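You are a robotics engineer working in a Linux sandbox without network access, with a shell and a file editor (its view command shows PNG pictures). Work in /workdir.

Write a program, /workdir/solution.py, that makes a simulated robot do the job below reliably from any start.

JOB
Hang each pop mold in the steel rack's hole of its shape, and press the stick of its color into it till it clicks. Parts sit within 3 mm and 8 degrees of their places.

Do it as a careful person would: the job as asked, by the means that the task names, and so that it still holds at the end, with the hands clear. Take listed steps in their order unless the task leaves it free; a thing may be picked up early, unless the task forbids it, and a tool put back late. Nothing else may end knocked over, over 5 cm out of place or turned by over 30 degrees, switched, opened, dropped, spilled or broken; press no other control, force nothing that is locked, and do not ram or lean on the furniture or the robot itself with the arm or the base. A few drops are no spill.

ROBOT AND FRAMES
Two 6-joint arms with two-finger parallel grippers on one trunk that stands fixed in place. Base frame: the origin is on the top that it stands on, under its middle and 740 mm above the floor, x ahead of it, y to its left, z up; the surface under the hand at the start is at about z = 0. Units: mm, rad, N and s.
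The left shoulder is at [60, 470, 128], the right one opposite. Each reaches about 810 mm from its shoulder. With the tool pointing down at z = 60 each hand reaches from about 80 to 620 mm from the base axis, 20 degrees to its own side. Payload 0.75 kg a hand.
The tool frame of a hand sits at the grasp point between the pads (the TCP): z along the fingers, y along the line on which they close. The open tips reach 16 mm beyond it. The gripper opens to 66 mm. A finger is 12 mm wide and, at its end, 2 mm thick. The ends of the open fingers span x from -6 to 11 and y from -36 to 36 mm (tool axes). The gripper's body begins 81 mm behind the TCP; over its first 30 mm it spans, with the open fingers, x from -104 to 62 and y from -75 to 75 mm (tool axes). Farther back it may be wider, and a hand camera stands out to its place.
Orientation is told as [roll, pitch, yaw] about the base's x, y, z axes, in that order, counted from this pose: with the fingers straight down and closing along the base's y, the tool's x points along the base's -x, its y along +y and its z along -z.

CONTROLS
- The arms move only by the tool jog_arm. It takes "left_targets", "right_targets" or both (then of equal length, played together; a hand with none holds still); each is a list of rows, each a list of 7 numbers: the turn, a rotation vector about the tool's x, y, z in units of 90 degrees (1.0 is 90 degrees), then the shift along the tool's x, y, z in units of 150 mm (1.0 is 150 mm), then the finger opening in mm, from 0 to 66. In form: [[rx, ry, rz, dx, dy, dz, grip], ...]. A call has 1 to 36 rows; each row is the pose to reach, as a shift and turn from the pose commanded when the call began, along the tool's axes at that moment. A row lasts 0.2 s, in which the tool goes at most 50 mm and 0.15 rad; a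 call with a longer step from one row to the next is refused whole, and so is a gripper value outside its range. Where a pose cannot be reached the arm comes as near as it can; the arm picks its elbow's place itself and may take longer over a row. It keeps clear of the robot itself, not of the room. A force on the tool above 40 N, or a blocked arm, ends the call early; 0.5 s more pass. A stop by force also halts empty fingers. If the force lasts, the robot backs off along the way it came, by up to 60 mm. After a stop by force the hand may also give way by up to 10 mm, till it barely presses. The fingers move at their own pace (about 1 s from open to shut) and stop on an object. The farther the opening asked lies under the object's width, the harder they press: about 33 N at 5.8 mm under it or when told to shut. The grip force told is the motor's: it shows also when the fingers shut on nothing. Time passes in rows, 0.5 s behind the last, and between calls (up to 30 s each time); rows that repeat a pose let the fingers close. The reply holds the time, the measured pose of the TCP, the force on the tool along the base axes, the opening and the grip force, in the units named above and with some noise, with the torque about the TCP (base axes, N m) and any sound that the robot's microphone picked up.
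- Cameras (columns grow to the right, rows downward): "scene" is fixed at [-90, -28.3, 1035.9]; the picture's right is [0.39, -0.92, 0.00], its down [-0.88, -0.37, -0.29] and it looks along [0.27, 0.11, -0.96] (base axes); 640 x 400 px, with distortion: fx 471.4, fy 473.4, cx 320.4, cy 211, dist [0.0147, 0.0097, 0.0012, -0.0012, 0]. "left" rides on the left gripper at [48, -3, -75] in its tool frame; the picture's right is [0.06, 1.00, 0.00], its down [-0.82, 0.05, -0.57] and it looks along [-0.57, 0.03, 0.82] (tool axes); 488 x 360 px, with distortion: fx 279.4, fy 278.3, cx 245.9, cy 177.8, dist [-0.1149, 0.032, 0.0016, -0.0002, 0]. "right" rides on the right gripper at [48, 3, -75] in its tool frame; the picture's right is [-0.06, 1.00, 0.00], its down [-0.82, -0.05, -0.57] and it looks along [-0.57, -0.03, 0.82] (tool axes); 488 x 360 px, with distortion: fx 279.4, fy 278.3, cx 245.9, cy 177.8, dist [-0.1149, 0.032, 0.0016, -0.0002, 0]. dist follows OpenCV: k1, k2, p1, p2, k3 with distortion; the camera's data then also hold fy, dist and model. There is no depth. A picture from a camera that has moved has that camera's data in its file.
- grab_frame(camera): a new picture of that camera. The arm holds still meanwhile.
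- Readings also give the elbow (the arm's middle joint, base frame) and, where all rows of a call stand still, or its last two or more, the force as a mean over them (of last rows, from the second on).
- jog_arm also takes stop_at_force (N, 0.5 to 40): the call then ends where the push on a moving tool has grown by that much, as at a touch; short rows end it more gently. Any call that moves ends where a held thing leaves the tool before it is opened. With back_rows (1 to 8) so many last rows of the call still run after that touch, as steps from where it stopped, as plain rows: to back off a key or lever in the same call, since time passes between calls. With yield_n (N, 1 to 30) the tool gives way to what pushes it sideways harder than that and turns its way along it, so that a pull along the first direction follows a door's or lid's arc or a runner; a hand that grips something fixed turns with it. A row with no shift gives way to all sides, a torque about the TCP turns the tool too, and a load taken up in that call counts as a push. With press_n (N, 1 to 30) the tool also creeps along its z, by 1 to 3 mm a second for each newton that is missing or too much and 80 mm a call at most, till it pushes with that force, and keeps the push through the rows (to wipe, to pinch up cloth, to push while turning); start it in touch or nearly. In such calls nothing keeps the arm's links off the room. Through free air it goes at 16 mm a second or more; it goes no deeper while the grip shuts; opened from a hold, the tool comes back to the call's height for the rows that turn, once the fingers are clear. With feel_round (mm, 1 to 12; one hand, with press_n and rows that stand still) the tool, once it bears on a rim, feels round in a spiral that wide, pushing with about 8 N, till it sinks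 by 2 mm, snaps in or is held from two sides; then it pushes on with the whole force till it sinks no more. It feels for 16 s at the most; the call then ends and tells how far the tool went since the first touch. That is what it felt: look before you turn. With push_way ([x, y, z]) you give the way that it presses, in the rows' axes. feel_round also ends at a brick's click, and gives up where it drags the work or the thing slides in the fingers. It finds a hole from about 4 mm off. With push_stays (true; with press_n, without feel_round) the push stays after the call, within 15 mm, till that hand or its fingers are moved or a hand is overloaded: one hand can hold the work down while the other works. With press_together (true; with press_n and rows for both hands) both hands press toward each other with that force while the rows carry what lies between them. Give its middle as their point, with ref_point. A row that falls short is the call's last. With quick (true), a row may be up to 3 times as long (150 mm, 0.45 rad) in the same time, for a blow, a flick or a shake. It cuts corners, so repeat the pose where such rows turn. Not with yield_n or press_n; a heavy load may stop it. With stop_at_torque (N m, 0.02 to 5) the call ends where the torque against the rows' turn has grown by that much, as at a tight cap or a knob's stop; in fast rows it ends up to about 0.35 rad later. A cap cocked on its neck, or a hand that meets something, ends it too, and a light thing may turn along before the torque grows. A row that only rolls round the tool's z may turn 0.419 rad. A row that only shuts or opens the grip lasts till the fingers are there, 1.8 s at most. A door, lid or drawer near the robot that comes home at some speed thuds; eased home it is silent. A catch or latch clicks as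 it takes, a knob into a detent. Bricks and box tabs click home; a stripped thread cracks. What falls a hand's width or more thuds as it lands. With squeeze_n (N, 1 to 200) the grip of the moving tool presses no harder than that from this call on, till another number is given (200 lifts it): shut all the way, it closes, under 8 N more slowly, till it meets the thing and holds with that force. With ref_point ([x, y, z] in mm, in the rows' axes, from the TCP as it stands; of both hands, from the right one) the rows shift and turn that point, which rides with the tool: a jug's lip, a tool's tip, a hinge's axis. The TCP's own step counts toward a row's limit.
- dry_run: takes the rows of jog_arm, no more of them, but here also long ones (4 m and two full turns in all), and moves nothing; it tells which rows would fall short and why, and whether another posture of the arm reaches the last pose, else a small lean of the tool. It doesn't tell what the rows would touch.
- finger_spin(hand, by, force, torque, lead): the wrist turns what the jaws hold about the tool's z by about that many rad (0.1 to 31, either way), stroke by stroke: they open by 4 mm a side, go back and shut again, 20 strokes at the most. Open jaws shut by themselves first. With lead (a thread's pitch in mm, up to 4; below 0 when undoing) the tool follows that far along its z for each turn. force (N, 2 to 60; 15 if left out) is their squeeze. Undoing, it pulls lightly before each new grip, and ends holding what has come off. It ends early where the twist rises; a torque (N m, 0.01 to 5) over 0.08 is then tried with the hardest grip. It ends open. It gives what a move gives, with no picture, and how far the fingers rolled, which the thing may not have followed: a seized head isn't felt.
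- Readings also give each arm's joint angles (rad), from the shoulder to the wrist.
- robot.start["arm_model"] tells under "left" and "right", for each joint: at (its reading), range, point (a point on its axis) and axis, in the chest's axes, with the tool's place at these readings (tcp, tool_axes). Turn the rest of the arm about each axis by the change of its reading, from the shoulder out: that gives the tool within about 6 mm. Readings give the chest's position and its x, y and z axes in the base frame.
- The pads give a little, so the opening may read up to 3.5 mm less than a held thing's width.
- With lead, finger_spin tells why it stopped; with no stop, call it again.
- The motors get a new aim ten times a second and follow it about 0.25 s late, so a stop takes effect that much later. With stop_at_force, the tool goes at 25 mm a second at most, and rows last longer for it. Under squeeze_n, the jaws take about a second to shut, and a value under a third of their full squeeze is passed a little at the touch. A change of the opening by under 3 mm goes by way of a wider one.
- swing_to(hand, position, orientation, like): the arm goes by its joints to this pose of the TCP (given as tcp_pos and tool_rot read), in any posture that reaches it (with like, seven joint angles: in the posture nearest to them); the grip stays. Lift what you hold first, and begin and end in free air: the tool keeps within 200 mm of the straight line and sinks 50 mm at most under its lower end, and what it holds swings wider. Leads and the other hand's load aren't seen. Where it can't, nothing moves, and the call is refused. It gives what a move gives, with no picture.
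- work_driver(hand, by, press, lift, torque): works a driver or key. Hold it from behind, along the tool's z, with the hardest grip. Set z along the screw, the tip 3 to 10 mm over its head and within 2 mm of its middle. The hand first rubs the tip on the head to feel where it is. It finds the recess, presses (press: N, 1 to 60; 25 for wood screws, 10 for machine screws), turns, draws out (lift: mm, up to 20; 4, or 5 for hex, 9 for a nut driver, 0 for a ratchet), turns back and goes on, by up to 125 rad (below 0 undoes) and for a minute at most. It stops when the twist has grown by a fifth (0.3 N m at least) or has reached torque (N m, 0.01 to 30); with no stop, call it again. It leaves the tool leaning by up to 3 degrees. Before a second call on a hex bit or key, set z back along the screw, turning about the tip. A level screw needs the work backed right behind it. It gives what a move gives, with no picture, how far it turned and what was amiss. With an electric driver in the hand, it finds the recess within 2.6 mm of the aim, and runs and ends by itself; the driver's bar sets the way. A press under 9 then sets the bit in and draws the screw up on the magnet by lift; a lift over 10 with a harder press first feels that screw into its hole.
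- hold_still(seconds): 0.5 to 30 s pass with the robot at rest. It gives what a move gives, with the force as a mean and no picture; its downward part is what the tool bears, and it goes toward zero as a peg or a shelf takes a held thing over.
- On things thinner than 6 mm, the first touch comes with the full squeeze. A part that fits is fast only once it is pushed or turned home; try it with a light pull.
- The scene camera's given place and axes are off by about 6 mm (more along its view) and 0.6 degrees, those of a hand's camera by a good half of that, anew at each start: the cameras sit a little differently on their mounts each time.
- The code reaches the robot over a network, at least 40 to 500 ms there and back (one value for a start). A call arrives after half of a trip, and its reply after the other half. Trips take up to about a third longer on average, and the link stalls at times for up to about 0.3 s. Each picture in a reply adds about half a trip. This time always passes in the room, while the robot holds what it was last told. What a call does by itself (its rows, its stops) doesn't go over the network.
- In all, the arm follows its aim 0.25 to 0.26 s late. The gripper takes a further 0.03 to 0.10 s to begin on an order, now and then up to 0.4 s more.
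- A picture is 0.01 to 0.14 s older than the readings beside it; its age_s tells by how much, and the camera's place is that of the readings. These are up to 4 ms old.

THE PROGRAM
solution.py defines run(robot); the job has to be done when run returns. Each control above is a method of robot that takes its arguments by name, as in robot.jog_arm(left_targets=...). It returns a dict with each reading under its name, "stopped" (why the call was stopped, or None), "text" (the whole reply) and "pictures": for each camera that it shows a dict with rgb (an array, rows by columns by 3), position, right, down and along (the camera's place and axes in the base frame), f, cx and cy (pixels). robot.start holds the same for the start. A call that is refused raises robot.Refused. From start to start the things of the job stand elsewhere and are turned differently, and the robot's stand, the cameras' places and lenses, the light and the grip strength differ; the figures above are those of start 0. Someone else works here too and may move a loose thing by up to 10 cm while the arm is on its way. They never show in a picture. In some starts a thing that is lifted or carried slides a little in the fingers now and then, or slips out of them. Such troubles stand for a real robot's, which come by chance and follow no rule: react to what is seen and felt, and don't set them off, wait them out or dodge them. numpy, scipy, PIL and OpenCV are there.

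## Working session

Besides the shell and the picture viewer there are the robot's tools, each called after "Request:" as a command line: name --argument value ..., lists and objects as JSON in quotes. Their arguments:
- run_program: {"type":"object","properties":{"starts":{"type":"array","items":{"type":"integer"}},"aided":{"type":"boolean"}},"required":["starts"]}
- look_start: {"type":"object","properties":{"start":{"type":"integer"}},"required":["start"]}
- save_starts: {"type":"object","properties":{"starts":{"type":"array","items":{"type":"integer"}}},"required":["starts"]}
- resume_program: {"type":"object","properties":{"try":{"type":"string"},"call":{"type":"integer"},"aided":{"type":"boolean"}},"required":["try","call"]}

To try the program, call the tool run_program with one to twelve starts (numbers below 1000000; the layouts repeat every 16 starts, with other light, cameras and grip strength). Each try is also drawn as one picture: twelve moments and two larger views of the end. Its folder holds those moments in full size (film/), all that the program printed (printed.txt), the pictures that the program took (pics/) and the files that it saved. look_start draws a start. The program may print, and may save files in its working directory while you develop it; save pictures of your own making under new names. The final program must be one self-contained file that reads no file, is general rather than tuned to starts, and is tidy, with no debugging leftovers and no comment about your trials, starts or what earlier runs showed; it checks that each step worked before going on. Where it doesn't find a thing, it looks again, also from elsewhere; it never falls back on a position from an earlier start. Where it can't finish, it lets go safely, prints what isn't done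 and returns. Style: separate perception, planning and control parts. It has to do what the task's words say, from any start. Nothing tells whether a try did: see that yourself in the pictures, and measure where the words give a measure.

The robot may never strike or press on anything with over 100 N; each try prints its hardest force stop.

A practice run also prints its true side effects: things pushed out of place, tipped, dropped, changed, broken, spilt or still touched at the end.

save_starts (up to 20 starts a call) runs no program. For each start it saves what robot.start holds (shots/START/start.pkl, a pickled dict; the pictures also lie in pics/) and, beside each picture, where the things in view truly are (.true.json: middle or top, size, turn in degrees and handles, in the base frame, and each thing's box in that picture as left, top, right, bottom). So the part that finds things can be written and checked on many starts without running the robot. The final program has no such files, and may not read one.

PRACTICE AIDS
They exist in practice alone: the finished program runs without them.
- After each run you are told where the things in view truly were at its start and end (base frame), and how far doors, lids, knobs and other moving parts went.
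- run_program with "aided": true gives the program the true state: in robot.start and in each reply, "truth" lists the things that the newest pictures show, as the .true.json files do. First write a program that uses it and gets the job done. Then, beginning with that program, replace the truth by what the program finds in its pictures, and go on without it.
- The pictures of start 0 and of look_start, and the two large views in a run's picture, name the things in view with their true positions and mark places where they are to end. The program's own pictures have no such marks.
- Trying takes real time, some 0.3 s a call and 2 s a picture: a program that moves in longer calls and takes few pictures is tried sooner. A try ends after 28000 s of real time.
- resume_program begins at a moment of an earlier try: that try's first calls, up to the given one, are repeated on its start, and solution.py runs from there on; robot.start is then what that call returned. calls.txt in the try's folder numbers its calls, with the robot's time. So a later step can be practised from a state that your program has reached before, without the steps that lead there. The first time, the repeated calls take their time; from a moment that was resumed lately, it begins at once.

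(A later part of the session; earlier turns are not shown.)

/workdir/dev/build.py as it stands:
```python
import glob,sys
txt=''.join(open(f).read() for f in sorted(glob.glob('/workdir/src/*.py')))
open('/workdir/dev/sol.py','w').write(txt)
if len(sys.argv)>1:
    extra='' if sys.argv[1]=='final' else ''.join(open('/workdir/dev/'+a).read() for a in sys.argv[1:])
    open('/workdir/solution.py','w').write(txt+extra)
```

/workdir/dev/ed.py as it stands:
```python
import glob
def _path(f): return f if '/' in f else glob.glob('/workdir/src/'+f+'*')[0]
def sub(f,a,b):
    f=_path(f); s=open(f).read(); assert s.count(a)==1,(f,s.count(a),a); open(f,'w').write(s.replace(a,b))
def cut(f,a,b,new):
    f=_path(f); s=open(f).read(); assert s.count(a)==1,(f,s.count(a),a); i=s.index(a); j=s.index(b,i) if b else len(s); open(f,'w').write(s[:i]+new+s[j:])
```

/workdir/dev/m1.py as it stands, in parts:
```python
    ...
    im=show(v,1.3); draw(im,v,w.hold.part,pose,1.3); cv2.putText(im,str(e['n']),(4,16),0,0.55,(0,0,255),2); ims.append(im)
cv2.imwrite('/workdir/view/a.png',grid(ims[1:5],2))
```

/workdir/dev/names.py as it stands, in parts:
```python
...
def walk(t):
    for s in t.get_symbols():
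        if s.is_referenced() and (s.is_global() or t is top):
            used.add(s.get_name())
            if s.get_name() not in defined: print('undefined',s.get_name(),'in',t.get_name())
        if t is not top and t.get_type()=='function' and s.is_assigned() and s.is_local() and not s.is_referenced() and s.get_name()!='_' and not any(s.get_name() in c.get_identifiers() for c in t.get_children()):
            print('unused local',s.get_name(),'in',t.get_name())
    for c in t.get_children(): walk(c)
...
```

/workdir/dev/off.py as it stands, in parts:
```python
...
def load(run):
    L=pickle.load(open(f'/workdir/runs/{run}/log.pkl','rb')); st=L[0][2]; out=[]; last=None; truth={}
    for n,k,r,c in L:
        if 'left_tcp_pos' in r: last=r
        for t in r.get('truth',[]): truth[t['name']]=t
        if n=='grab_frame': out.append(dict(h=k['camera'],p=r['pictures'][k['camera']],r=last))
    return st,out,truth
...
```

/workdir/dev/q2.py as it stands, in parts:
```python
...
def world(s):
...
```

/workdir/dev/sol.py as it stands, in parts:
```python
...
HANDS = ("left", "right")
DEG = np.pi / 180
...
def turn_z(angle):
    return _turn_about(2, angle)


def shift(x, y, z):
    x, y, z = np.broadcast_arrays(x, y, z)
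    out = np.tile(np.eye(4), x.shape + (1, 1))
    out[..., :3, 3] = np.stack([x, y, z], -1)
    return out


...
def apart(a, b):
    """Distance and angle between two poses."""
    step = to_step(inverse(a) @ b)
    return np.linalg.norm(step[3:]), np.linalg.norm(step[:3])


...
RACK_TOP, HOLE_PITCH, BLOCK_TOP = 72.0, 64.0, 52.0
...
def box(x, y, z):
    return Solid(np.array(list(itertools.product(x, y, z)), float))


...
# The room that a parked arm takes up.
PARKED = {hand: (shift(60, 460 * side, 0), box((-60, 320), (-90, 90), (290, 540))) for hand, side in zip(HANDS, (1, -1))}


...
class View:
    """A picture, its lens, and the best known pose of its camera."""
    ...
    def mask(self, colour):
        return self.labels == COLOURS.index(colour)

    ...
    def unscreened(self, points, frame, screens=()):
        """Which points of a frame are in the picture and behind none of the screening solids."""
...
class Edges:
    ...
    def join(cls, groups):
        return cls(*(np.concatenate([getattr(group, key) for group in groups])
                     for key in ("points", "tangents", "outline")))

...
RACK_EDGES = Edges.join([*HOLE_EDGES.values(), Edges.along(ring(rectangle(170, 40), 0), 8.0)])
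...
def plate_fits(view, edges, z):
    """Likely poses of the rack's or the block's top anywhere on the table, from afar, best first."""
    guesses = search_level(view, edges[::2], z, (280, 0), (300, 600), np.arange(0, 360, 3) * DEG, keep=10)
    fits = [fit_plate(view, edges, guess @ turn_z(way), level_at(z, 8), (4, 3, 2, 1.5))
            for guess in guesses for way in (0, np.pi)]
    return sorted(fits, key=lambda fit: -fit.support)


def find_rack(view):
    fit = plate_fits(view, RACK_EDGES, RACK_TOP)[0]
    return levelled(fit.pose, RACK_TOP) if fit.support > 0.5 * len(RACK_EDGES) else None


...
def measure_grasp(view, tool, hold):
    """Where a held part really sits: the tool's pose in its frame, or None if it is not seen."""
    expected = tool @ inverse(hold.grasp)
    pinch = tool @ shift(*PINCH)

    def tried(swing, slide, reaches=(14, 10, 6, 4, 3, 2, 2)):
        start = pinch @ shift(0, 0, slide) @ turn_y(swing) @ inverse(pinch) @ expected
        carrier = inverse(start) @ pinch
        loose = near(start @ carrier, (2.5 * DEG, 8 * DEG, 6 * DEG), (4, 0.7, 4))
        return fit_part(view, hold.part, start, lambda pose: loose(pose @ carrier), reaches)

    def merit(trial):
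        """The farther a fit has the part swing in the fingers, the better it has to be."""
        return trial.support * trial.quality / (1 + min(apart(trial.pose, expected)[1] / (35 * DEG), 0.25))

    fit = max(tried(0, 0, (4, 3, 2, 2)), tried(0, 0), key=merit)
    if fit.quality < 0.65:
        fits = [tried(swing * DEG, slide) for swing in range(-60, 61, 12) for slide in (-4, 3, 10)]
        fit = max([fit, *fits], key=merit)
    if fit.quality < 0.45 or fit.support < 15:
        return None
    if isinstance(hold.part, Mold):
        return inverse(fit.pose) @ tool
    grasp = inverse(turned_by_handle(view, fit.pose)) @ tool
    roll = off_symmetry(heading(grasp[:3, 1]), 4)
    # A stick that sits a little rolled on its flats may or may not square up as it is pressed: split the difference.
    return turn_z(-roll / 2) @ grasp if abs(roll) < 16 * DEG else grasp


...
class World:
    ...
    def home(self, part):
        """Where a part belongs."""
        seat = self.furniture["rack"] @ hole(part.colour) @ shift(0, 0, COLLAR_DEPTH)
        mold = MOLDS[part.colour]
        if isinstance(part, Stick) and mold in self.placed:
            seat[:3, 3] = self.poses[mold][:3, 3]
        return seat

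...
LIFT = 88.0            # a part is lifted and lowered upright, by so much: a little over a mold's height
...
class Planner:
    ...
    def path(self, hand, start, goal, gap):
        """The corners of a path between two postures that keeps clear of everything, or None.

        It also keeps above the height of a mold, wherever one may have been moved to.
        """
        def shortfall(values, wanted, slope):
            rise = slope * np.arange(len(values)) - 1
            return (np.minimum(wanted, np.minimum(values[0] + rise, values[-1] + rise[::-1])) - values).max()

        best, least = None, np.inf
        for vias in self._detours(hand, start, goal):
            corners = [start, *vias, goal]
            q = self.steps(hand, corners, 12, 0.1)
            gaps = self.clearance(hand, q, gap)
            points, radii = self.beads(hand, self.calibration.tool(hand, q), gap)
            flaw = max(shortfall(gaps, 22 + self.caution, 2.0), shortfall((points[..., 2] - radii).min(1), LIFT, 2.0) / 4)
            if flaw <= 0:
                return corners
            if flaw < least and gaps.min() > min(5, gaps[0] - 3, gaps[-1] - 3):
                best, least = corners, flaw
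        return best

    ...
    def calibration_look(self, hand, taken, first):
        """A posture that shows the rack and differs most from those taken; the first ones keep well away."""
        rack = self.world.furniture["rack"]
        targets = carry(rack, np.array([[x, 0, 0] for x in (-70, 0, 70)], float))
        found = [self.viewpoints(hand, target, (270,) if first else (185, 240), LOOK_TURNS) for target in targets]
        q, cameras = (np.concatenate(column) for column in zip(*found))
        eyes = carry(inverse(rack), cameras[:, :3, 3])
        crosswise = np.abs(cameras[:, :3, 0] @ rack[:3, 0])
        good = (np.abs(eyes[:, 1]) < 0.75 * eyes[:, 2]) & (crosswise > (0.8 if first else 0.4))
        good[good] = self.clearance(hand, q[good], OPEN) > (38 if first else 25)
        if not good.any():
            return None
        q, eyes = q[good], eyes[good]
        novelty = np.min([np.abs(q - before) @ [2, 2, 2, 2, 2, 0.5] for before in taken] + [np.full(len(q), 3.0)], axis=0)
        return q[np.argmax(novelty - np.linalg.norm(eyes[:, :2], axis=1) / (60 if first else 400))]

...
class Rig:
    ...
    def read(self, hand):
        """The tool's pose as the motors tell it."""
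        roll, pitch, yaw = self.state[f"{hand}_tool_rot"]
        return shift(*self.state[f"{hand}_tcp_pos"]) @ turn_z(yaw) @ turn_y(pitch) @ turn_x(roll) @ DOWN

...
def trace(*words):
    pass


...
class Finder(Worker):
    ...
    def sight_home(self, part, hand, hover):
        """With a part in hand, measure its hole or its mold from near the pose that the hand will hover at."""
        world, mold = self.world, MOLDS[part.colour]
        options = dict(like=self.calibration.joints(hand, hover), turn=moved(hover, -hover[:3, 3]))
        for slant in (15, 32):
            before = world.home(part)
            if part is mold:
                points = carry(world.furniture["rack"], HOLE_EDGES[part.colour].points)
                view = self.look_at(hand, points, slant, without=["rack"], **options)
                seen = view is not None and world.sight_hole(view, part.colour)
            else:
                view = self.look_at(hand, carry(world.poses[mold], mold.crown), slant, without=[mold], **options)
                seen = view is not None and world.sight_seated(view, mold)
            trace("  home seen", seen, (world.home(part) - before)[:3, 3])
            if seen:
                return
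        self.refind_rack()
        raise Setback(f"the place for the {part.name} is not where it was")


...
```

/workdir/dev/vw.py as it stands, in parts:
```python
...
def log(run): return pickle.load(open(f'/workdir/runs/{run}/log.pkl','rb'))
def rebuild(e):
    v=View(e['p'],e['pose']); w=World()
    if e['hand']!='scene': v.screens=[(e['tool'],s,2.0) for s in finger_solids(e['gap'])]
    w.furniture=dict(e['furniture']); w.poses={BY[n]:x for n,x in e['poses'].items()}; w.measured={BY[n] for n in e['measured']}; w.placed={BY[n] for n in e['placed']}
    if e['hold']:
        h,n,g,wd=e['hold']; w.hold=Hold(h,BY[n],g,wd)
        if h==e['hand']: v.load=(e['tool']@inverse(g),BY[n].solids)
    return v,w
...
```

```bash
cd /workdir/dev; python3 - <<'E'
from ed import *
sub('c','''if fit.support > 0.5 * len(RACK_EDGES) else None''','''if fit.support * fit.quality > 0.25 * len(RACK_EDGES) else None''')
sub('e','''    # A stick that sits a little rolled on its flats may or may not square up as it is pressed: split the difference.
    return turn_z(-roll / 2) @ grasp if''','''    # A stick that sits a little rolled on its flats may partly square up as it is pressed.
    return turn_z(-roll / 3) @ grasp if''')
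E
python3 build.py; cat > sk.py <<'E'
from vw import *
d=log('016_start55'); true=shift(196,172,72)@turn_z(-88*DEG)
for e in d['views']:
    if e['hand']=='scene': continue
    v,w=rebuild(e); vis=v.unscreened(RACK_EDGES.points,true).mean()
    f=plate_fits(v,RACK_EDGES,RACK_TOP)[0]
    print(e['n'],round(vis,2),round(f.support*f.quality),round(apart(f.pose,true)[0]),end=' | ')
E
python3 sk.py
```

```text
12 0.02 31 155 | 15 0.01 18 163 | 18 0.12 20 212 | 21 0.62 72 16 | 24 0.0 28 408 | 27 0.0 32 336 | 30 0.0 29 163 | 33 0.09 27 318 | 36 0.03 25 279 | 39 0.09 16 231 | 42 0.0 53 319 | 45 0.47 75 19 | 48 0.0 15 511 | 51 0.0 24 365 | 54 0.03 22 192 | 57 0.55 76 34 | 60 0.0 8 712 | 63 0.05 16 481 | 66 0.0 15 568 | 69 0.12 20 270 | 72 0.0 6 721 | 75 0.0 20 493 | 
```

```bash
cd /workdir/dev; python3 - <<'E'
from ed import *
sub('i','''            before = world.home(part)
''','')
sub('i','''            trace("  home seen", seen, (world.home(part) - before)[:3, 3])
''','''            trace("  home seen", seen, world.home(part)[:3, 3])
''')
sub('b','''PARKED = {hand: (shift(60, 460 * side, 0), box((-60, 320), (-90, 90), (290, 540))) for hand, side in zip(HANDS, (1, -1))}''',
'''PARKED = {hand: (shift(60, 460 * side, 0), box((-60, 320), (-90, 90), (290, 540)))
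          for hand, side in zip(HANDS, (1, -1))}''')
sub('g','''            flaw = max(shortfall(gaps, 22 + self.caution, 2.0), shortfall((points[..., 2] - radii).min(1), LIFT, 2.0) / 4)
''','''            flaw = max(shortfall(gaps, 22 + self.caution), shortfall((points[..., 2] - radii).min(1), LIFT) / 4)
''')
sub('g','''        def shortfall(values, wanted, slope):
            rise = slope * np.arange(len(values)) - 1
''','''        def shortfall(values, wanted):
            """How far values fall under what is wanted; less is asked near the path's two ends."""
            rise = 2.0 * np.arange(len(values)) - 1
''')
sub('g','''        novelty = np.min([np.abs(q - before) @ [2, 2, 2, 2, 2, 0.5] for before in taken] + [np.full(len(q), 3.0)], axis=0)
''','''        changes = [np.abs(q - before) @ [2, 2, 2, 2, 2, 0.5] for before in taken]
        novelty = np.min([np.full(len(q), 3.0), *changes], axis=0)
''')
E
cat > build.py <<'E'
import ast,glob,sys
txt=''.join(open(f).read() for f in sorted(glob.glob('/workdir/src/*.py')))
open('/workdir/dev/sol.py','w').write(txt)
def stripped(txt):
    lines=txt.split('\n'); drop=set()
    for n in ast.walk(ast.parse(txt)):
        if isinstance(n,ast.FunctionDef) and n.name=='trace': drop|=set(range(n.lineno-1,n.end_lineno+2))
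        if isinstance(n,ast.Expr) and isinstance(n.value,ast.Call) and getattr(n.value.func,'id','')=='trace': drop|=set(range(n.lineno-1,n.end_lineno))
    out='\n'.join(l for i,l in enumerate(lines) if i not in drop); ast.parse(out); assert 'trace' not in out
    return out
if len(sys.argv)>1:
    open('/workdir/solution.py','w').write(stripped(txt) if sys.argv[1]=='final' else txt+''.join(open('/workdir/dev/'+a).read() for a in sys.argv[1:]))
E
python3 build.py final; python3 names.py ../solution.py | grep -v "unused local"; wc ../solution.py; awk 'length>120' ../solution.py; diff sol.py ../solution.py | grep -c '^<'; grep -n "^class Worker" -B8 ../solution.py; grep -n "#" ../solution.py | grep -v "====\|-----" | cut -c1-170
```

```text
unused globals ['run']
unused methods []
unknown attrs ['Refused', 'T', 'add', 'all', 'any', 'append', 'argmax', 'argmin', 'astype', 'clear', 'discard', 'dry_run', 'equations', 'get', 'grab_frame', 'index', 'items', 'jog_arm', 'max', 'mean', 'min', 'pop', 'ravel', 'remove', 'reshape', 'shape', 'sort', 'sum', 'suppress', 'tolist', 'update', 'values', 'x']
  2399  14060 119305 ../solution.py
26
1811-            if abs(self.gap(hand) - before) < 0.5:
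1812-                break
1813-
1814-
1815-# =====================================================================================
1816-# Control: looking and moving with the room in mind
1817-# =====================================================================================
1818-
1819:class Worker:
28:# Geometry: poses
128:# Geometry: kinematics of one arm
183:# Geometry: shapes of the things
186:COLOURS = ("purple", "red", "orange", "green", "yellow")      # in the order of the leaflet
190:# Two reaches each of: the rack's hole, the mold's top and foot, its cavity's top and floor.
202:OPEN = 66.0                  # the fingers' widest gap
203:FINGERTIP = 16.5             # how far they reach along the tool's z
204:PINCH = (2.5, 0.0, 8.0)      # the middle of their tips' pads, in the tool's frame
285:# The rack's and the block's origins are the middles of their top faces; the leaflet's is the
286:# middle of its foot, with y to its back.
294:# The parts of the robot that never move: the camera's mast and the arms' feet, with the room it keeps round these.
300:# The room that a parked arm takes up.
319:        self.crown = self.hull[:24]          # the part of it that shows when it is home
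320:        self.at_home = self                  # what to look for then
345:        self.at_home = copy.copy(self)       # cap and handle, on top of the mold's collar
373:# Perception: one picture
389:        self.screens = []        # (pose, solid, margin) of the robot's own parts in sight
390:        self.load = None         # (pose, solids) of the part that the hand holds
398:        self.rgb = (rgb / (tint * white.mean())).astype(np.float32)      # the table is about 1
466:# Perception: fitting a model's edges to a picture
507:    support: float = 0.0         # how many edge points the picture confirms
508:    count: int = 0               # how many should be in sight
510:    share: float = 1.0           # what share of its edges nothing hides
627:# Perception: the rack, the things round it, and the fingers
764:# Perception: calibrating the arms on the rack
858:# Perception: molds and sticks
1044:    # A stick that sits a little rolled on its flats may partly square up as it is pressed.
1049:# Perception: what is known of the room
1059:    refusals: int = 0        # how often it did not go down into its place
1068:        self.furniture = {}          # name -> pose
1069:        self.poses = {}              # part -> pose; none for a part that is held or lost
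1070:        self.measured = set()        # parts whose pose comes from a close look
1071:        self.placed = set()          # parts that were seen to be home
1072:        self.dead_ends = []          # (part, spot) where a close look did not find it
1074:        self.wall = 580.0            # on the left: right by the arm's foot, unless the table is seen to go on
1276:# Planning: grasps
1279:BACK_OFF = 70.0        # a grasp is approached along the fingers, from so far
1280:LIFT = 88.0            # a part is lifted and lowered upright, by so much: a little over a mold's height
1281:SPARE = 15.0           # the fingers open by so much more than what they take
1341:# Planning: what touches what
1368:        self.allows = allows         # whether a hand, opened so far, can get from where it is to some postures
1369:        self.caution = 0.0           # more room to keep, after a move has gone wrong
1412:    # Paths
1465:    # Places to look from
1521:    # Getting a part home, if need be by setting it down and taking it anew
1667:# Control: moving the soft arms
1698:        self.clicked = False         # whether a click was heard since this was last reset
1816:# Control: looking and moving with the room in mind
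1822:    SWINGS = ((0, 0), (0.9, -1.0), (0.5, 0.9))      # ways to park the arms, which hide different spots
1888:        reach = 275 if swing else 210        # drawn in and swung aside, the elbow would stand out sideways
1943:# The job: finding things
2032:                        self.examine(twin)           # from afar, one may have been taken for the other
2091:# The job: bringing the parts home
2098:    SEEN_WITHIN = {Mold: (6, 4, 5 * DEG, 8 * DEG), Stick: (9, 11, 9 * DEG, np.pi)}      # see World.misfit
2103:        self.clicked = set()         # sticks that were heard to click
2104:        self.hands = {}              # part -> both hands, the one that put it home first
2105:        self.reasons = {}            # part -> what last went wrong with it
2179:    # Taking
2266:    # Putting
2353:    # When something has gone wrong
```

Request:
run_program --starts '[1000,1001,1002,1003,1004,1005,1006,1007,1008,1009,1010,1011]'

```text
start 1000: the program ran to its end; ended at 1455 s after 683 calls; force stops 0; side effects: none; picture: runs/017_start1000/film.png
truly, at the start (base frame, mm): steel mold rack middle [235.0, 100.0, 36.0], turned -90.0 degrees; red pop mold middle [371.0, 143.0, 41.0], turned -69.0 degrees; yellow pop mold middle [392.0, 317.0, 41.0], turned -94.0 degrees; green pop mold middle [209.0, 348.0, 41.0], turned 125.0 degrees; purple pop mold middle [198.0, 436.0, 41.0], turned -8.0 degrees; orange pop mold middle [226.0, 545.0, 41.0], turned 142.0 degrees; red pop stick middle [102.0, 81.0, 24.0], turned 68.0 degrees; yellow pop stick middle [210.0, -331.0, 27.0], turned -117.0 degrees; green pop stick middle [149.0, 221.0, 27.0], turned -12.0 degrees; purple pop stick middle [97.0, -318.0, 24.0], turned -3.0 degrees; orange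 pop stick middle [339.0, -203.0, 27.0], turned -32.0 degrees; drying block middle [245.0, -205.0, 26.0], turned -90.0 degrees
truly, at the end (base frame, mm): steel mold rack middle [235.0, 100.0, 36.0], turned -90.0 degrees; yellow pop mold middle [235.0, -27.0, 49.0], turned 0.0 degrees; green pop mold middle [235.0, 35.0, 49.0], turned 90.0 degrees; purple pop mold middle [235.0, 227.0, 49.0], turned -91.0 degrees; red pop stick middle [235.0, 163.0, 88.0], turned -92.0 degrees; yellow pop stick middle [235.0, -27.0, 88.0], turned 90.0 degrees; green pop stick middle [235.0, 35.0, 88.0], turned -90.0 degrees; purple pop stick middle [235.0, 227.0, 88.0], turned 86.0 degrees; orange pop stick middle [236.0, 99.0, 88.0], turned -88.0 degrees; drying block middle [245.0, -205.0, 26.0], turned -90.0 degrees

start 1001: the program ran to its end; ended at 1228 s after 674 calls; force stops 0; side effects: none; picture: runs/017_start1001/film.png
truly, at the start (base frame, mm): steel mold rack middle [239.0, -45.0, 36.0], turned 11.0 degrees; red pop mold middle [25.0, 290.0, 41.0], turned 102.0 degrees; yellow pop mold middle [31.0, 213.0, 41.0], turned -101.0 degrees; green pop mold middle [443.0, 240.0, 41.0], turned 154.0 degrees; purple pop mold middle [288.0, 302.0, 41.0], turned -54.0 degrees; orange pop mold middle [394.0, 108.0, 41.0], turned -60.0 degrees; red pop stick middle [151.0, -213.0, 56.0], turned 41.0 degrees; yellow pop stick middle [392.0, -317.0, 27.0], turned -6.0 degrees; green pop stick middle [203.0, -404.0, 23.0], turned -34.0 degrees; purple pop stick middle [114.0, -254.0, 27.0], turned -92.0 degrees; orange pop stick middle [487.0, -177.0, 27.0], turned 92.0 degrees; drying block middle [219.0, -241.0, 26.0], turned -90.0 degrees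; ice pop leaflet middle [641.0, -85.0, 133.0], turned -86.0 degrees
truly, at the end (base frame, mm): steel mold rack middle [239.0, -45.0, 36.0], turned 11.0 degrees; red pop mold middle [176.0, -56.0, 49.0], turned -124.0 degrees; yellow pop mold middle [365.0, -20.0, 49.0], turned 101.0 degrees; green pop mold middle [302.0, -33.0, 49.0], turned -170.0 degrees; purple pop mold middle [113.0, -68.0, 49.0], turned -111.0 degrees; orange pop mold middle [239.0, -44.0, 49.0], turned -49.0 degrees; red pop stick middle [176.0, -56.0, 88.0], turned 11.0 degrees; yellow pop stick middle [365.0, -20.0, 88.0], turned 11.0 degrees; green pop stick middle [302.0, -33.0, 88.0], turned -174.0 degrees; purple pop stick middle [113.0, -68.0, 88.0], turned 15.0 degrees; orange pop stick middle [239.0, -44.0, 88.0], turned -173.0 degrees; drying block middle [219.0, -241.0, 26.0], turned -90.0 degrees

start 1002: the program ran to its end; ended at 1406 s after 647 calls; force stops 0; side effects: none; picture: runs/017_start1002/film.png
truly, at the start (base frame, mm): steel mold rack middle [337.0, -18.0, 36.0], turned -93.0 degrees; red pop mold middle [211.0, -97.0, 41.0], turned -33.0 degrees; yellow pop mold middle [308.0, 208.0, 41.0], turned 63.0 degrees; green pop mold middle [223.0, 57.0, 41.0], turned -141.0 degrees; purple pop mold middle [272.0, 314.0, 41.0], turned -4.0 degrees; orange pop mold middle [448.0, 214.0, 41.0], turned 134.0 degrees; red pop stick middle [112.0, -201.0, 27.0], turned -19.0 degrees; yellow pop stick middle [403.0, -329.0, 23.0], turned -41.0 degrees; green pop stick middle [277.0, -239.0, 57.0], turned -90.0 degrees; purple pop stick middle [389.0, -441.0, 27.0], turned -58.0 degrees; orange pop stick middle [27.0, -233.0, 27.0],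 turned -48.0 degrees; drying block middle [245.0, -305.0, 26.0], turned -90.0 degrees; ice pop leaflet middle [538.0, -77.0, 133.0], turned -95.0 degrees
truly, at the end (base frame, mm): steel mold rack middle [337.0, -18.0, 36.0], turned -93.0 degrees; red pop mold middle [341.0, 45.0, 49.0], turned 65.0 degrees; yellow pop mold middle [331.0, -145.0, 49.0], turned -4.0 degrees; green pop mold middle [332.0, -82.0, 49.0], turned -91.0 degrees; purple pop mold middle [344.0, 110.0, 49.0], turned 27.0 degrees; orange pop mold middle [337.0, -17.0, 49.0], turned 87.0 degrees; red pop stick middle [341.0, 45.0, 88.0], turned 87.0 degrees; yellow pop stick middle [331.0, -145.0, 88.0], turned -90.0 degrees; green pop stick middle [332.0, -82.0, 88.0], turned -95.0 degrees; purple pop stick middle [344.0, 110.0, 88.0], turned -93.0 degrees; orange pop stick middle [337.0, -17.0, 88.0], turned -93.0 degrees; drying block middle [245.0, -305.0, 26.0], turned -90.0 degrees

start 1003: the program ran to its end; ended at 1282 s after 679 calls; force stops 0; side effects: none; picture: runs/017_start1003/film.png
truly, at the start (base frame, mm): steel mold rack middle [240.0, -87.0, 36.0], turned -86.0 degrees; red pop mold middle [98.0, 238.0, 41.0], turned 64.0 degrees; yellow pop mold middle [119.0, 27.0, 41.0], turned 91.0 degrees; green pop mold middle [293.0, 144.0, 41.0], turned -53.0 degrees; purple pop mold middle [186.0, 280.0, 41.0], turned 81.0 degrees; orange pop mold middle [531.0, 140.0, 41.0], turned -157.0 degrees; red pop stick middle [151.0, -262.0, 27.0], turned -160.0 degrees; yellow pop stick middle [330.0, -157.0, 27.0], turned -36.0 degrees; green pop stick middle [439.0, -419.0, 27.0], turned 9.0 degrees; purple pop stick middle [150.0, -63.0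, 27.0], turned -59.0 degrees; orange pop stick middle [376.0, -244.0, 27.0], turned -9.0 degrees; drying block middle [245.0, -405.0, 26.0], turned -90.0 degrees; pop bag carton middle [670.0, 390.0, 85.0], turned -97.0 degrees; ice pop leaflet middle [563.0, -212.0, 133.0], turned -92.0 degrees
truly, at the end (base frame, mm): steel mold rack middle [240.0, -87.0, 36.0], turned -86.0 degrees; red pop mold middle [236.0, -24.0, 49.0], turned -166.0 degrees; yellow pop mold middle [248.0, -214.0, 49.0], turned 94.0 degrees; green pop mold middle [244.0, -150.0, 49.0], turned 93.0 degrees; orange pop mold middle [240.0, -86.0, 49.0], turned 154.0 degrees; red pop stick middle [236.0, -24.0, 88.0], turned 93.0 degrees; yellow pop stick middle [248.0, -214.0, 88.0], turned 93.0 degrees; green pop stick middle [244.0, -150.0, 88.0], turned -86.0 degrees; purple pop stick middle [232.0, 40.0, 88.0], turned 94.0 degrees; orange pop stick middle [240.0, -86.0, 88.0], turned -87.0 degrees; drying block middle [245.0, -405.0, 26.0], turned -90.0 degrees; ice pop leaflet middle [563.0, -212.0, 133.0], turned -92.0 degrees

start 1004: the program ran to its end; ended at 1377 s after 682 calls; force stops 0; side effects: none; picture: runs/017_start1004/film.png
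truly, at the start (base frame, mm): steel mold rack middle [291.0, 55.0, 36.0], turned 179.0 degrees; red pop mold middle [176.0, 307.0, 41.0], turned -46.0 degrees; yellow pop mold middle [263.0, 173.0, 41.0], turned 47.0 degrees; green pop mold middle [306.0, 471.0, 41.0], turned 125.0 degrees; purple pop mold middle [317.0, 256.0, 41.0], turned -93.0 degrees; orange pop mold middle [208.0, 382.0, 21.0], turned -96.0 degrees; red pop stick middle [65.0, -273.0, 56.0], turned -25.0 degrees; yellow pop stick middle [343.0, -147.0, 27.0], turned 42.0 degrees; green pop stick middle [44.0, -121.0, 27.0], turned -57.0 degrees; purple pop stick middle [386.0, -271.0, 27.0], turned 76.0 degrees; orange pop stick middle [373.0, -202.0, 27.0], turned -55.0 degrees; ice pop leaflet middle [617.0, 89.0, 133.0], turned -81.0 degrees; drying block middle [136.0, -254.0, 26.0], turned -101.0 degrees
truly, at the end (base frame, mm): steel mold rack middle [291.0, 55.0, 36.0], turned 179.0 degrees; red pop mold middle [355.0, 55.0, 49.0], turned 43.0 degrees; purple pop mold middle [419.0, 52.0, 49.0], turned -61.0 degrees; orange pop mold middle [291.0, 56.0, 49.0], turned 179.0 degrees; red pop stick middle [355.0, 55.0, 88.0], turned 180.0 degrees; yellow pop stick middle [163.0, 58.0, 88.0], turned -180.0 degrees; green pop stick middle [227.0, 56.0, 88.0], turned 179.0 degrees; purple pop stick middle [419.0, 52.0, 88.0], turned 177.0 degrees; orange pop stick middle [291.0, 56.0, 88.0], turned -1.0 degrees; drying block middle [136.0, -254.0, 26.0], turned -101.0 degrees

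start 1005: the program ran to its end; ended at 1370 s after 786 calls; force stops 0; side effects: none; picture: runs/017_start1005/film.png
truly, at the start (base frame, mm): steel mold rack middle [235.0, 100.0, 36.0], turned -90.0 degrees; red pop mold middle [414.0, 365.0, 41.0], turned 69.0 degrees; yellow pop mold middle [135.0, 294.0, 41.0], turned -173.0 degrees; green pop mold middle [37.0, 96.0, 41.0], turned -176.0 degrees; purple pop mold middle [420.0, 253.0, 41.0], turned -21.0 degrees; orange pop mold middle [192.0, 405.0, 41.0], turned 127.0 degrees; red pop stick middle [159.0, -139.0, 27.0], turned -157.0 degrees; yellow pop stick middle [240.0, -360.0, 27.0], turned 170.0 degrees; green pop stick middle [52.0, -96.0, 27.0], turned 31.0 degrees; purple pop stick middle [327.0, -81.0, 27.0], turned 81.0 degrees; orange pop stick middle [324.0, 0.0, 27.0], turned 133.0 degrees; drying block middle [245.0, -205.0, 26.0], turned -90.0 degrees; ice pop leaflet middle [594.0, 162.0, 133.0], turned -98.0 degrees
truly, at the end (base frame, mm): steel mold rack middle [235.0, 100.0, 36.0], turned -90.0 degrees; red pop mold middle [236.0, 163.0, 49.0], turned 23.0 degrees; yellow pop mold middle [236.0, -27.0, 49.0], turned 0.0 degrees; green pop mold middle [234.0, 36.0, 49.0], turned 89.0 degrees; purple pop mold middle [236.0, 228.0, 49.0], turned -89.0 degrees; orange pop mold middle [235.0, 99.0, 49.0], turned 90.0 degrees; red pop stick middle [236.0, 163.0, 88.0], turned 90.0 degrees; yellow pop stick middle [236.0, -27.0, 88.0], turned 90.0 degrees; green pop stick middle [234.0, 36.0, 88.0], turned 93.0 degrees; purple pop stick middle [236.0, 228.0, 88.0], turned 90.0 degrees; orange pop stick middle [235.0, 99.0, 88.0], turned -92.0 degrees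; drying block middle [245.0, -205.0, 26.0], turned -90.0 degrees

start 1006: the program ran to its end; ended at 1244 s after 696 calls; force stops 0; side effects: none; picture: runs/017_start1006/film.png
truly, at the start (base frame, mm): steel mold rack middle [197.0, -64.0, 36.0], turned 79.0 degrees; red pop mold middle [107.0, 236.0, 41.0], turned 143.0 degrees; yellow pop mold middle [387.0, -109.0, 41.0], turned 43.0 degrees; green pop mold middle [275.0, 252.0, 41.0], turned 122.0 degrees; purple pop mold middle [429.0, 202.0, 41.0], turned -4.0 degrees; orange pop mold middle [169.0, 340.0, 41.0], turned -20.0 degrees; red pop stick middle [96.0, -199.0, 27.0], turned 152.0 degrees; yellow pop stick middle [489.0, -564.0, 27.0], turned -98.0 degrees; green pop stick middle [357.0, -409.0, 27.0], turned 171.0 degrees; purple pop stick middle [310.0, -521.0, 27.0], turned -64.0 degrees; orange pop stick middle [413.0, -321.0, 27.0], turned -82.0 degrees; pop bag carton middle [670.0, 390.0, 85.0], turned -97.0 degrees; drying block middle [245.0, -405.0, 26.0], turned -90.0 degrees
truly, at the end (base frame, mm): steel mold rack middle [197.0, -64.0, 36.0], turned 79.0 degrees; red pop mold middle [185.0, -127.0, 49.0], turned -59.0 degrees; yellow pop mold middle [222.0, 62.0, 49.0], turned 79.0 degrees; green pop mold middle [209.0, 0.0, 49.0], turned 78.0 degrees; purple pop mold middle [173.0, -189.0, 49.0], turned -161.0 degrees; orange pop mold middle [197.0, -63.0, 49.0], turned 78.0 degrees; red pop stick middle [185.0, -127.0, 88.0], turned -101.0 degrees; yellow pop stick middle [222.0, 62.0, 88.0], turned 81.0 degrees; green pop stick middle [209.0, 0.0, 88.0], turned -101.0 degrees; purple pop stick middle [173.0, -189.0, 88.0], turned -101.0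 degrees; orange pop stick middle [197.0, -63.0, 88.0], turned 79.0 degrees; drying block middle [245.0, -405.0, 26.0], turned -90.0 degrees

start 1007: the program ran to its end; ended at 1554 s after 752 calls; force stops 0; side effects: none; picture: runs/017_start1007/film.png
truly, at the start (base frame, mm): steel mold rack middle [227.0, -17.0, 36.0], turned -90.0 degrees; red pop mold middle [59.0, 255.0, 41.0], turned 83.0 degrees; yellow pop mold middle [261.0, 217.0, 41.0], turned 102.0 degrees; green pop mold middle [346.0, 325.0, 41.0], turned 56.0 degrees; purple pop mold middle [354.0, 160.0, 41.0], turned 151.0 degrees; orange pop mold middle [239.0, 511.0, 41.0], turned -119.0 degrees; red pop stick middle [430.0, -190.0, 27.0], turned 154.0 degrees; yellow pop stick middle [282.0, -465.0, 27.0], turned 106.0 degrees; green pop stick middle [410.0, -34.0, 27.0], turned 82.0 degrees; purple pop stick middle [153.0, -143.0, 27.0], turned -154.0 degrees; orange pop stick middle [456.0, -85.0, 27.0], turned 80.0 degrees; drying block middle [245.0, -305.0, 26.0], turned -90.0 degrees; ice pop leaflet middle [599.0, -86.0, 133.0], turned -103.0 degrees
truly, at the end (base frame, mm): steel mold rack middle [227.0, -17.0, 36.0], turned -90.0 degrees; red pop mold middle [227.0, 47.0, 49.0], turned 98.0 degrees; yellow pop mold middle [227.0, -146.0, 49.0], turned -90.0 degrees; green pop mold middle [227.0, -80.0, 49.0], turned 91.0 degrees; purple pop mold middle [227.0, 110.0, 49.0], turned 150.0 degrees; orange pop mold middle [227.0, -18.0, 49.0], turned 150.0 degrees; red pop stick middle [227.0, 47.0, 88.0], turned -90.0 degrees; yellow pop stick middle [227.0, -146.0, 88.0], turned -90.0 degrees; green pop stick middle [227.0, -80.0, 88.0],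 turned -89.0 degrees; purple pop stick middle [227.0, 110.0, 88.0], turned 92.0 degrees; orange pop stick middle [227.0, -18.0, 88.0], turned 92.0 degrees; drying block middle [245.0, -305.0, 26.0], turned -90.0 degrees

start 1008: the program ran to its end; ended at 1274 s after 691 calls; force stops 0; side effects: none; picture: runs/017_start1008/film.png
truly, at the start (base frame, mm): steel mold rack middle [196.0, 82.0, 36.0], turned 65.0 degrees; red pop mold middle [129.0, 325.0, 41.0], turned -3.0 degrees; yellow pop mold middle [392.0, 152.0, 41.0], turned 145.0 degrees; green pop mold middle [395.0, 310.0, 41.0], turned -98.0 degrees; purple pop mold middle [228.0, 348.0, 41.0], turned -18.0 degrees; orange pop mold middle [228.0, 449.0, 41.0], turned -73.0 degrees; red pop stick middle [283.0, 20.0, 27.0], turned -70.0 degrees; yellow pop stick middle [16.0, -225.0, 27.0], turned -41.0 degrees; green pop stick middle [424.0, -165.0, 27.0], turned -8.0 degrees; purple pop stick middle [140.0, -215.0, 27.0], turned -55.0 degrees; orange pop stick middle [356.0, -143.0, 27.0], turned -137.0 degrees; ice pop leaflet middle [549.0, 76.0, 133.0], turned -88.0 degrees; drying block middle [245.0, -255.0, 26.0], turned -90.0 degrees
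truly, at the end (base frame, mm): steel mold rack middle [196.0, 82.0, 36.0], turned 65.0 degrees; red pop mold middle [168.0, 23.0, 49.0], turned -28.0 degrees; yellow pop mold middle [250.0, 198.0, 49.0], turned 155.0 degrees; green pop mold middle [223.0, 139.0, 49.0], turned -115.0 degrees; purple pop mold middle [142.0, -33.0, 49.0], turned -55.0 degrees; orange pop mold middle [196.0, 81.0, 49.0], turned -115.0 degrees; red pop stick middle [168.0, 23.0, 88.0], turned -91.0 degrees; yellow pop stick middle [250.0, 198.0, 88.0], turned -112.0 degrees; green pop stick middle [223.0, 139.0, 88.0], turned -119.0 degrees; purple pop stick middle [142.0, -33.0, 88.0], turned 65.0 degrees; orange pop stick middle [196.0, 81.0, 88.0], turned 60.0 degrees; drying block middle [245.0, -255.0, 26.0], turned -90.0 degrees

start 1009: the program ran to its end; ended at 1120 s after 587 calls; force stops 0; side effects: none; picture: runs/017_start1009/film.png
truly, at the start (base frame, mm): steel mold rack middle [236.0, 15.0, 36.0], turned 85.0 degrees; red pop mold middle [242.0, 256.0, 41.0], turned 69.0 degrees; yellow pop mold middle [261.0, 345.0, 41.0], turned 15.0 degrees; green pop mold middle [379.0, 66.0, 41.0], turned 56.0 degrees; purple pop mold middle [36.0, 290.0, 41.0], turned 43.0 degrees; orange pop mold middle [382.0, 281.0, 41.0], turned 109.0 degrees; red pop stick middle [150.0, -159.0, 27.0], turned 44.0 degrees; yellow pop stick middle [425.0, 2.0, 27.0], turned 169.0 degrees; green pop stick middle [515.0, -302.0, 27.0], turned 9.0 degrees; purple pop stick middle [414.0, -248.0, 27.0], turned 18.0 degrees; orange pop stick middle [137.0, -258.0, 57.0], turned 62.0 degrees; ice pop leaflet middle [606.0, 131.0, 133.0], turned -82.0 degrees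; drying block middle [201.0, -298.0, 26.0], turned -90.0 degrees
truly, at the end (base frame, mm): steel mold rack middle [303.0, 65.0, 36.0], turned 80.0 degrees; red pop mold middle [292.0, 2.0, 49.0], turned -167.0 degrees; yellow pop mold middle [326.0, 191.0, 49.0], turned -10.0 degrees; green pop mold middle [316.0, 128.0, 49.0], turned 80.0 degrees; purple pop mold middle [281.0, -61.0, 49.0], turned -160.0 degrees; orange pop mold middle [304.0, 66.0, 49.0], turned 80.0 degrees; red pop stick middle [292.0, 2.0, 88.0], turned 80.0 degrees; yellow pop stick middle [326.0, 191.0, 88.0], turned 80.0 degrees; green pop stick middle [316.0, 128.0, 88.0], turned 79.0 degrees; purple pop stick middle [281.0, -61.0, 88.0], turned -100.0 degrees; orange pop stick middle [304.0, 66.0, 88.0], turned 78.0 degrees; drying block middle [201.0, -298.0, 26.0], turned -90.0 degrees

start 1010: the program ran to its end; ended at 1503 s after 689 calls; force stops 0; side effects: none; picture: runs/017_start1010/film.png
truly, at the start (base frame, mm): steel mold rack middle [244.0, 42.0, 36.0], turned -93.0 degrees; red pop mold middle [354.0, 30.0, 41.0], turned -60.0 degrees; yellow pop mold middle [141.0, 269.0, 41.0], turned -103.0 degrees; green pop mold middle [114.0, 104.0, 41.0], turned 115.0 degrees; purple pop mold middle [282.0, 359.0, 41.0], turned -72.0 degrees; orange pop mold middle [397.0, 191.0, 41.0], turned -180.0 degrees; red pop stick middle [117.0, -218.0, 27.0], turned -67.0 degrees; yellow pop stick middle [262.0, -455.0, 27.0], turned -115.0 degrees; green pop stick middle [410.0, -313.0, 27.0], turned -16.0 degrees; purple pop stick middle [150.0, -169.0, 27.0], turned 81.0 degrees; orange pop stick middle [388.0, -22.0, 27.0], turned 32.0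 degrees; drying block middle [250.0, -266.0, 26.0], turned -92.0 degrees; ice pop leaflet middle [629.0, -52.0, 133.0], turned -91.0 degrees
truly, at the end (base frame, mm): steel mold rack middle [244.0, 42.0, 36.0], turned -93.0 degrees; red pop mold middle [247.0, 106.0, 49.0], turned 151.0 degrees; yellow pop mold middle [238.0, -85.0, 49.0], turned 87.0 degrees; green pop mold middle [241.0, -23.0, 49.0], turned 87.0 degrees; purple pop mold middle [251.0, 170.0, 49.0], turned -93.0 degrees; orange pop mold middle [245.0, 42.0, 49.0], turned 148.0 degrees; red pop stick middle [247.0, 106.0, 88.0], turned 87.0 degrees; yellow pop stick middle [238.0, -85.0, 88.0], turned -95.0 degrees; green pop stick middle [241.0, -23.0, 88.0], turned -93.0 degrees; purple pop stick middle [251.0, 170.0, 88.0], turned -93.0 degrees; orange pop stick middle [245.0, 42.0, 88.0], turned -91.0 degrees; drying block middle [250.0, -266.0, 26.0], turned -92.0 degrees

start 1011: the program ran to its end; ended at 1453 s after 707 calls; force stops 0; side effects: none; picture: runs/017_start1011/film.png
truly, at the start (base frame, mm): steel mold rack middle [261.0, 98.0, 36.0], turned -85.0 degrees; red pop mold middle [142.0, 159.0, 41.0], turned 88.0 degrees; yellow pop mold middle [368.0, 556.0, 41.0], turned 77.0 degrees; green pop mold middle [245.0, 515.0, 41.0], turned 52.0 degrees; purple pop mold middle [412.0, 218.0, 41.0], turned -35.0 degrees; orange pop mold middle [273.0, 361.0, 41.0], turned -12.0 degrees; red pop stick middle [420.0, -436.0, 27.0], turned -159.0 degrees; yellow pop stick middle [383.0, -123.0, 27.0], turned 5.0 degrees; green pop stick middle [24.0, -256.0, 27.0], turned 77.0 degrees; purple pop stick middle [92.0, 13.0, 27.0], turned 20.0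 degrees; orange pop stick middle [339.0, -27.0, 27.0], turned -62.0 degrees; drying block middle [245.0, -205.0, 26.0], turned -90.0 degrees; ice pop leaflet middle [612.0, 191.0, 133.0], turned -101.0 degrees
truly, at the end (base frame, mm): steel mold rack middle [261.0, 98.0, 36.0], turned -85.0 degrees; red pop mold middle [256.0, 161.0, 49.0], turned 113.0 degrees; yellow pop mold middle [273.0, -29.0, 49.0], turned 5.0 degrees; green pop mold middle [267.0, 33.0, 49.0], turned -84.0 degrees; purple pop mold middle [250.0, 224.0, 49.0], turned -84.0 degrees; orange pop mold middle [261.0, 97.0, 49.0], turned -25.0 degrees; red pop stick middle [256.0, 161.0, 88.0], turned 94.0 degrees; yellow pop stick middle [273.0, -29.0, 88.0], turned -84.0 degrees; green pop stick middle [267.0, 33.0, 88.0], turned 95.0 degrees; purple pop stick middle [250.0, 224.0, 88.0], turned -86.0 degrees; orange pop stick middle [261.0, 97.0, 88.0], turned 94.0 degrees; drying block middle [245.0, -205.0, 26.0], turned -90.0 degrees
```

```bash
cd /workdir/runs/017_start1008; cp ../../solution.py ../../dev/final_v1.py; ls; head -5 calls.txt | cut -c1-300; ls pics | wc -l; ls pics | tail -4; cat pics/$(ls pics | grep json | tail -1) | head -c 600
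```

```text
calls.txt
film
film.png
pics
printed.txt
solution.py
1 7.3 s jog_arm
2 12.1 s jog_arm
3 12.2 s grab_frame
4 20.6 s jog_arm
5 20.7 s grab_frame
272
742_left.json
742_left.png
744_left.json
744_left.png
{"position": [274.7, 306.9, 244.2], "right": [0.8014, 0.3781, -0.4635], "down": [0.5937, -0.4083, 0.6933], "along": [0.0729, -0.8308, -0.5517], "f": 279.4, "cx": 245.9, "cy": 177.8, "fy": 278.3, "dist": [-0.1149, 0.032, 0.0016, -0.0002, 0], "model": "radial", "age_s": 0.089}
```

View /workdir/runs/017_start1008/film.png

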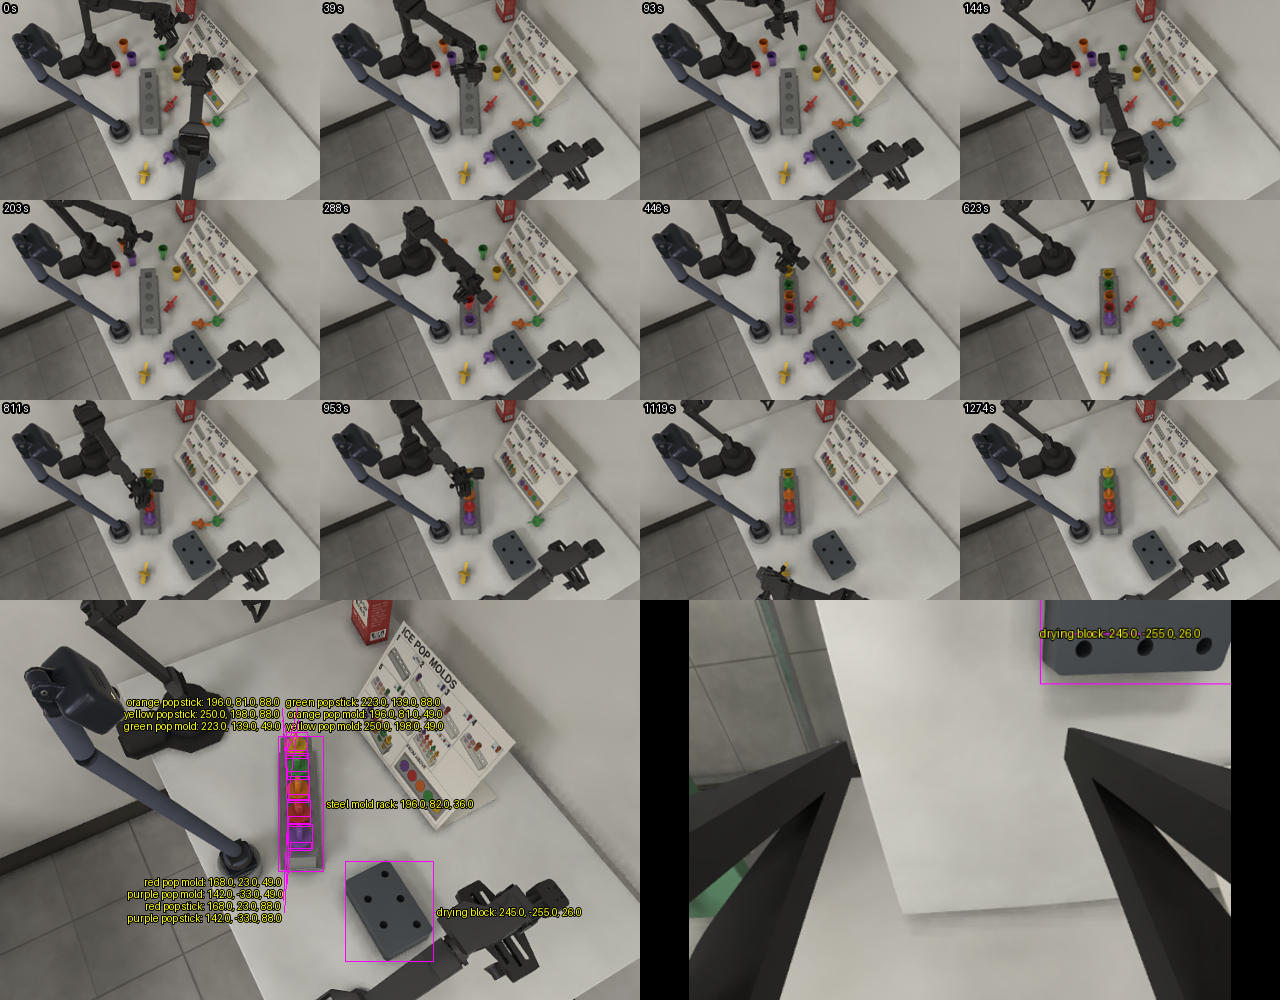

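```bash
cd /workdir/dev; cat > hp.py <<'E'
# hand pictures of a run in which a colour sits between the fingers
import sys,glob,cv2,numpy as np,json
from sol import *
run,col=sys.argv[1:3]; lo=int(sys.argv[3]); ims=[]
for f in sorted(glob.glob(f'/workdir/runs/{run}/pics/*.png')):
    if 'scene' in f or int(f.split('/')[-1][:3])<lo: continue
    im=cv2.imread(f); p=json.load(open(f[:-3]+'json')); p['rgb']=im[...,::-1]; v=View(p)
    if v.mask(col)[110:260,200:290].mean()>0.3:
        cv2.putText(im,f.split('/')[-1],(4,16),0,0.55,(0,0,255),2); ims.append(im[:330,30:456])
ims=ims[-9:]
while len(ims)%3: ims.append(ims[0]*0)
cv2.imwrite('/workdir/view/a.png',np.vstack([np.hstack(ims[i:i+3]) for i in range(0,len(ims),3)]))
E
python3 hp.py 017_start1008 red 330
```

```text
(no output)
```

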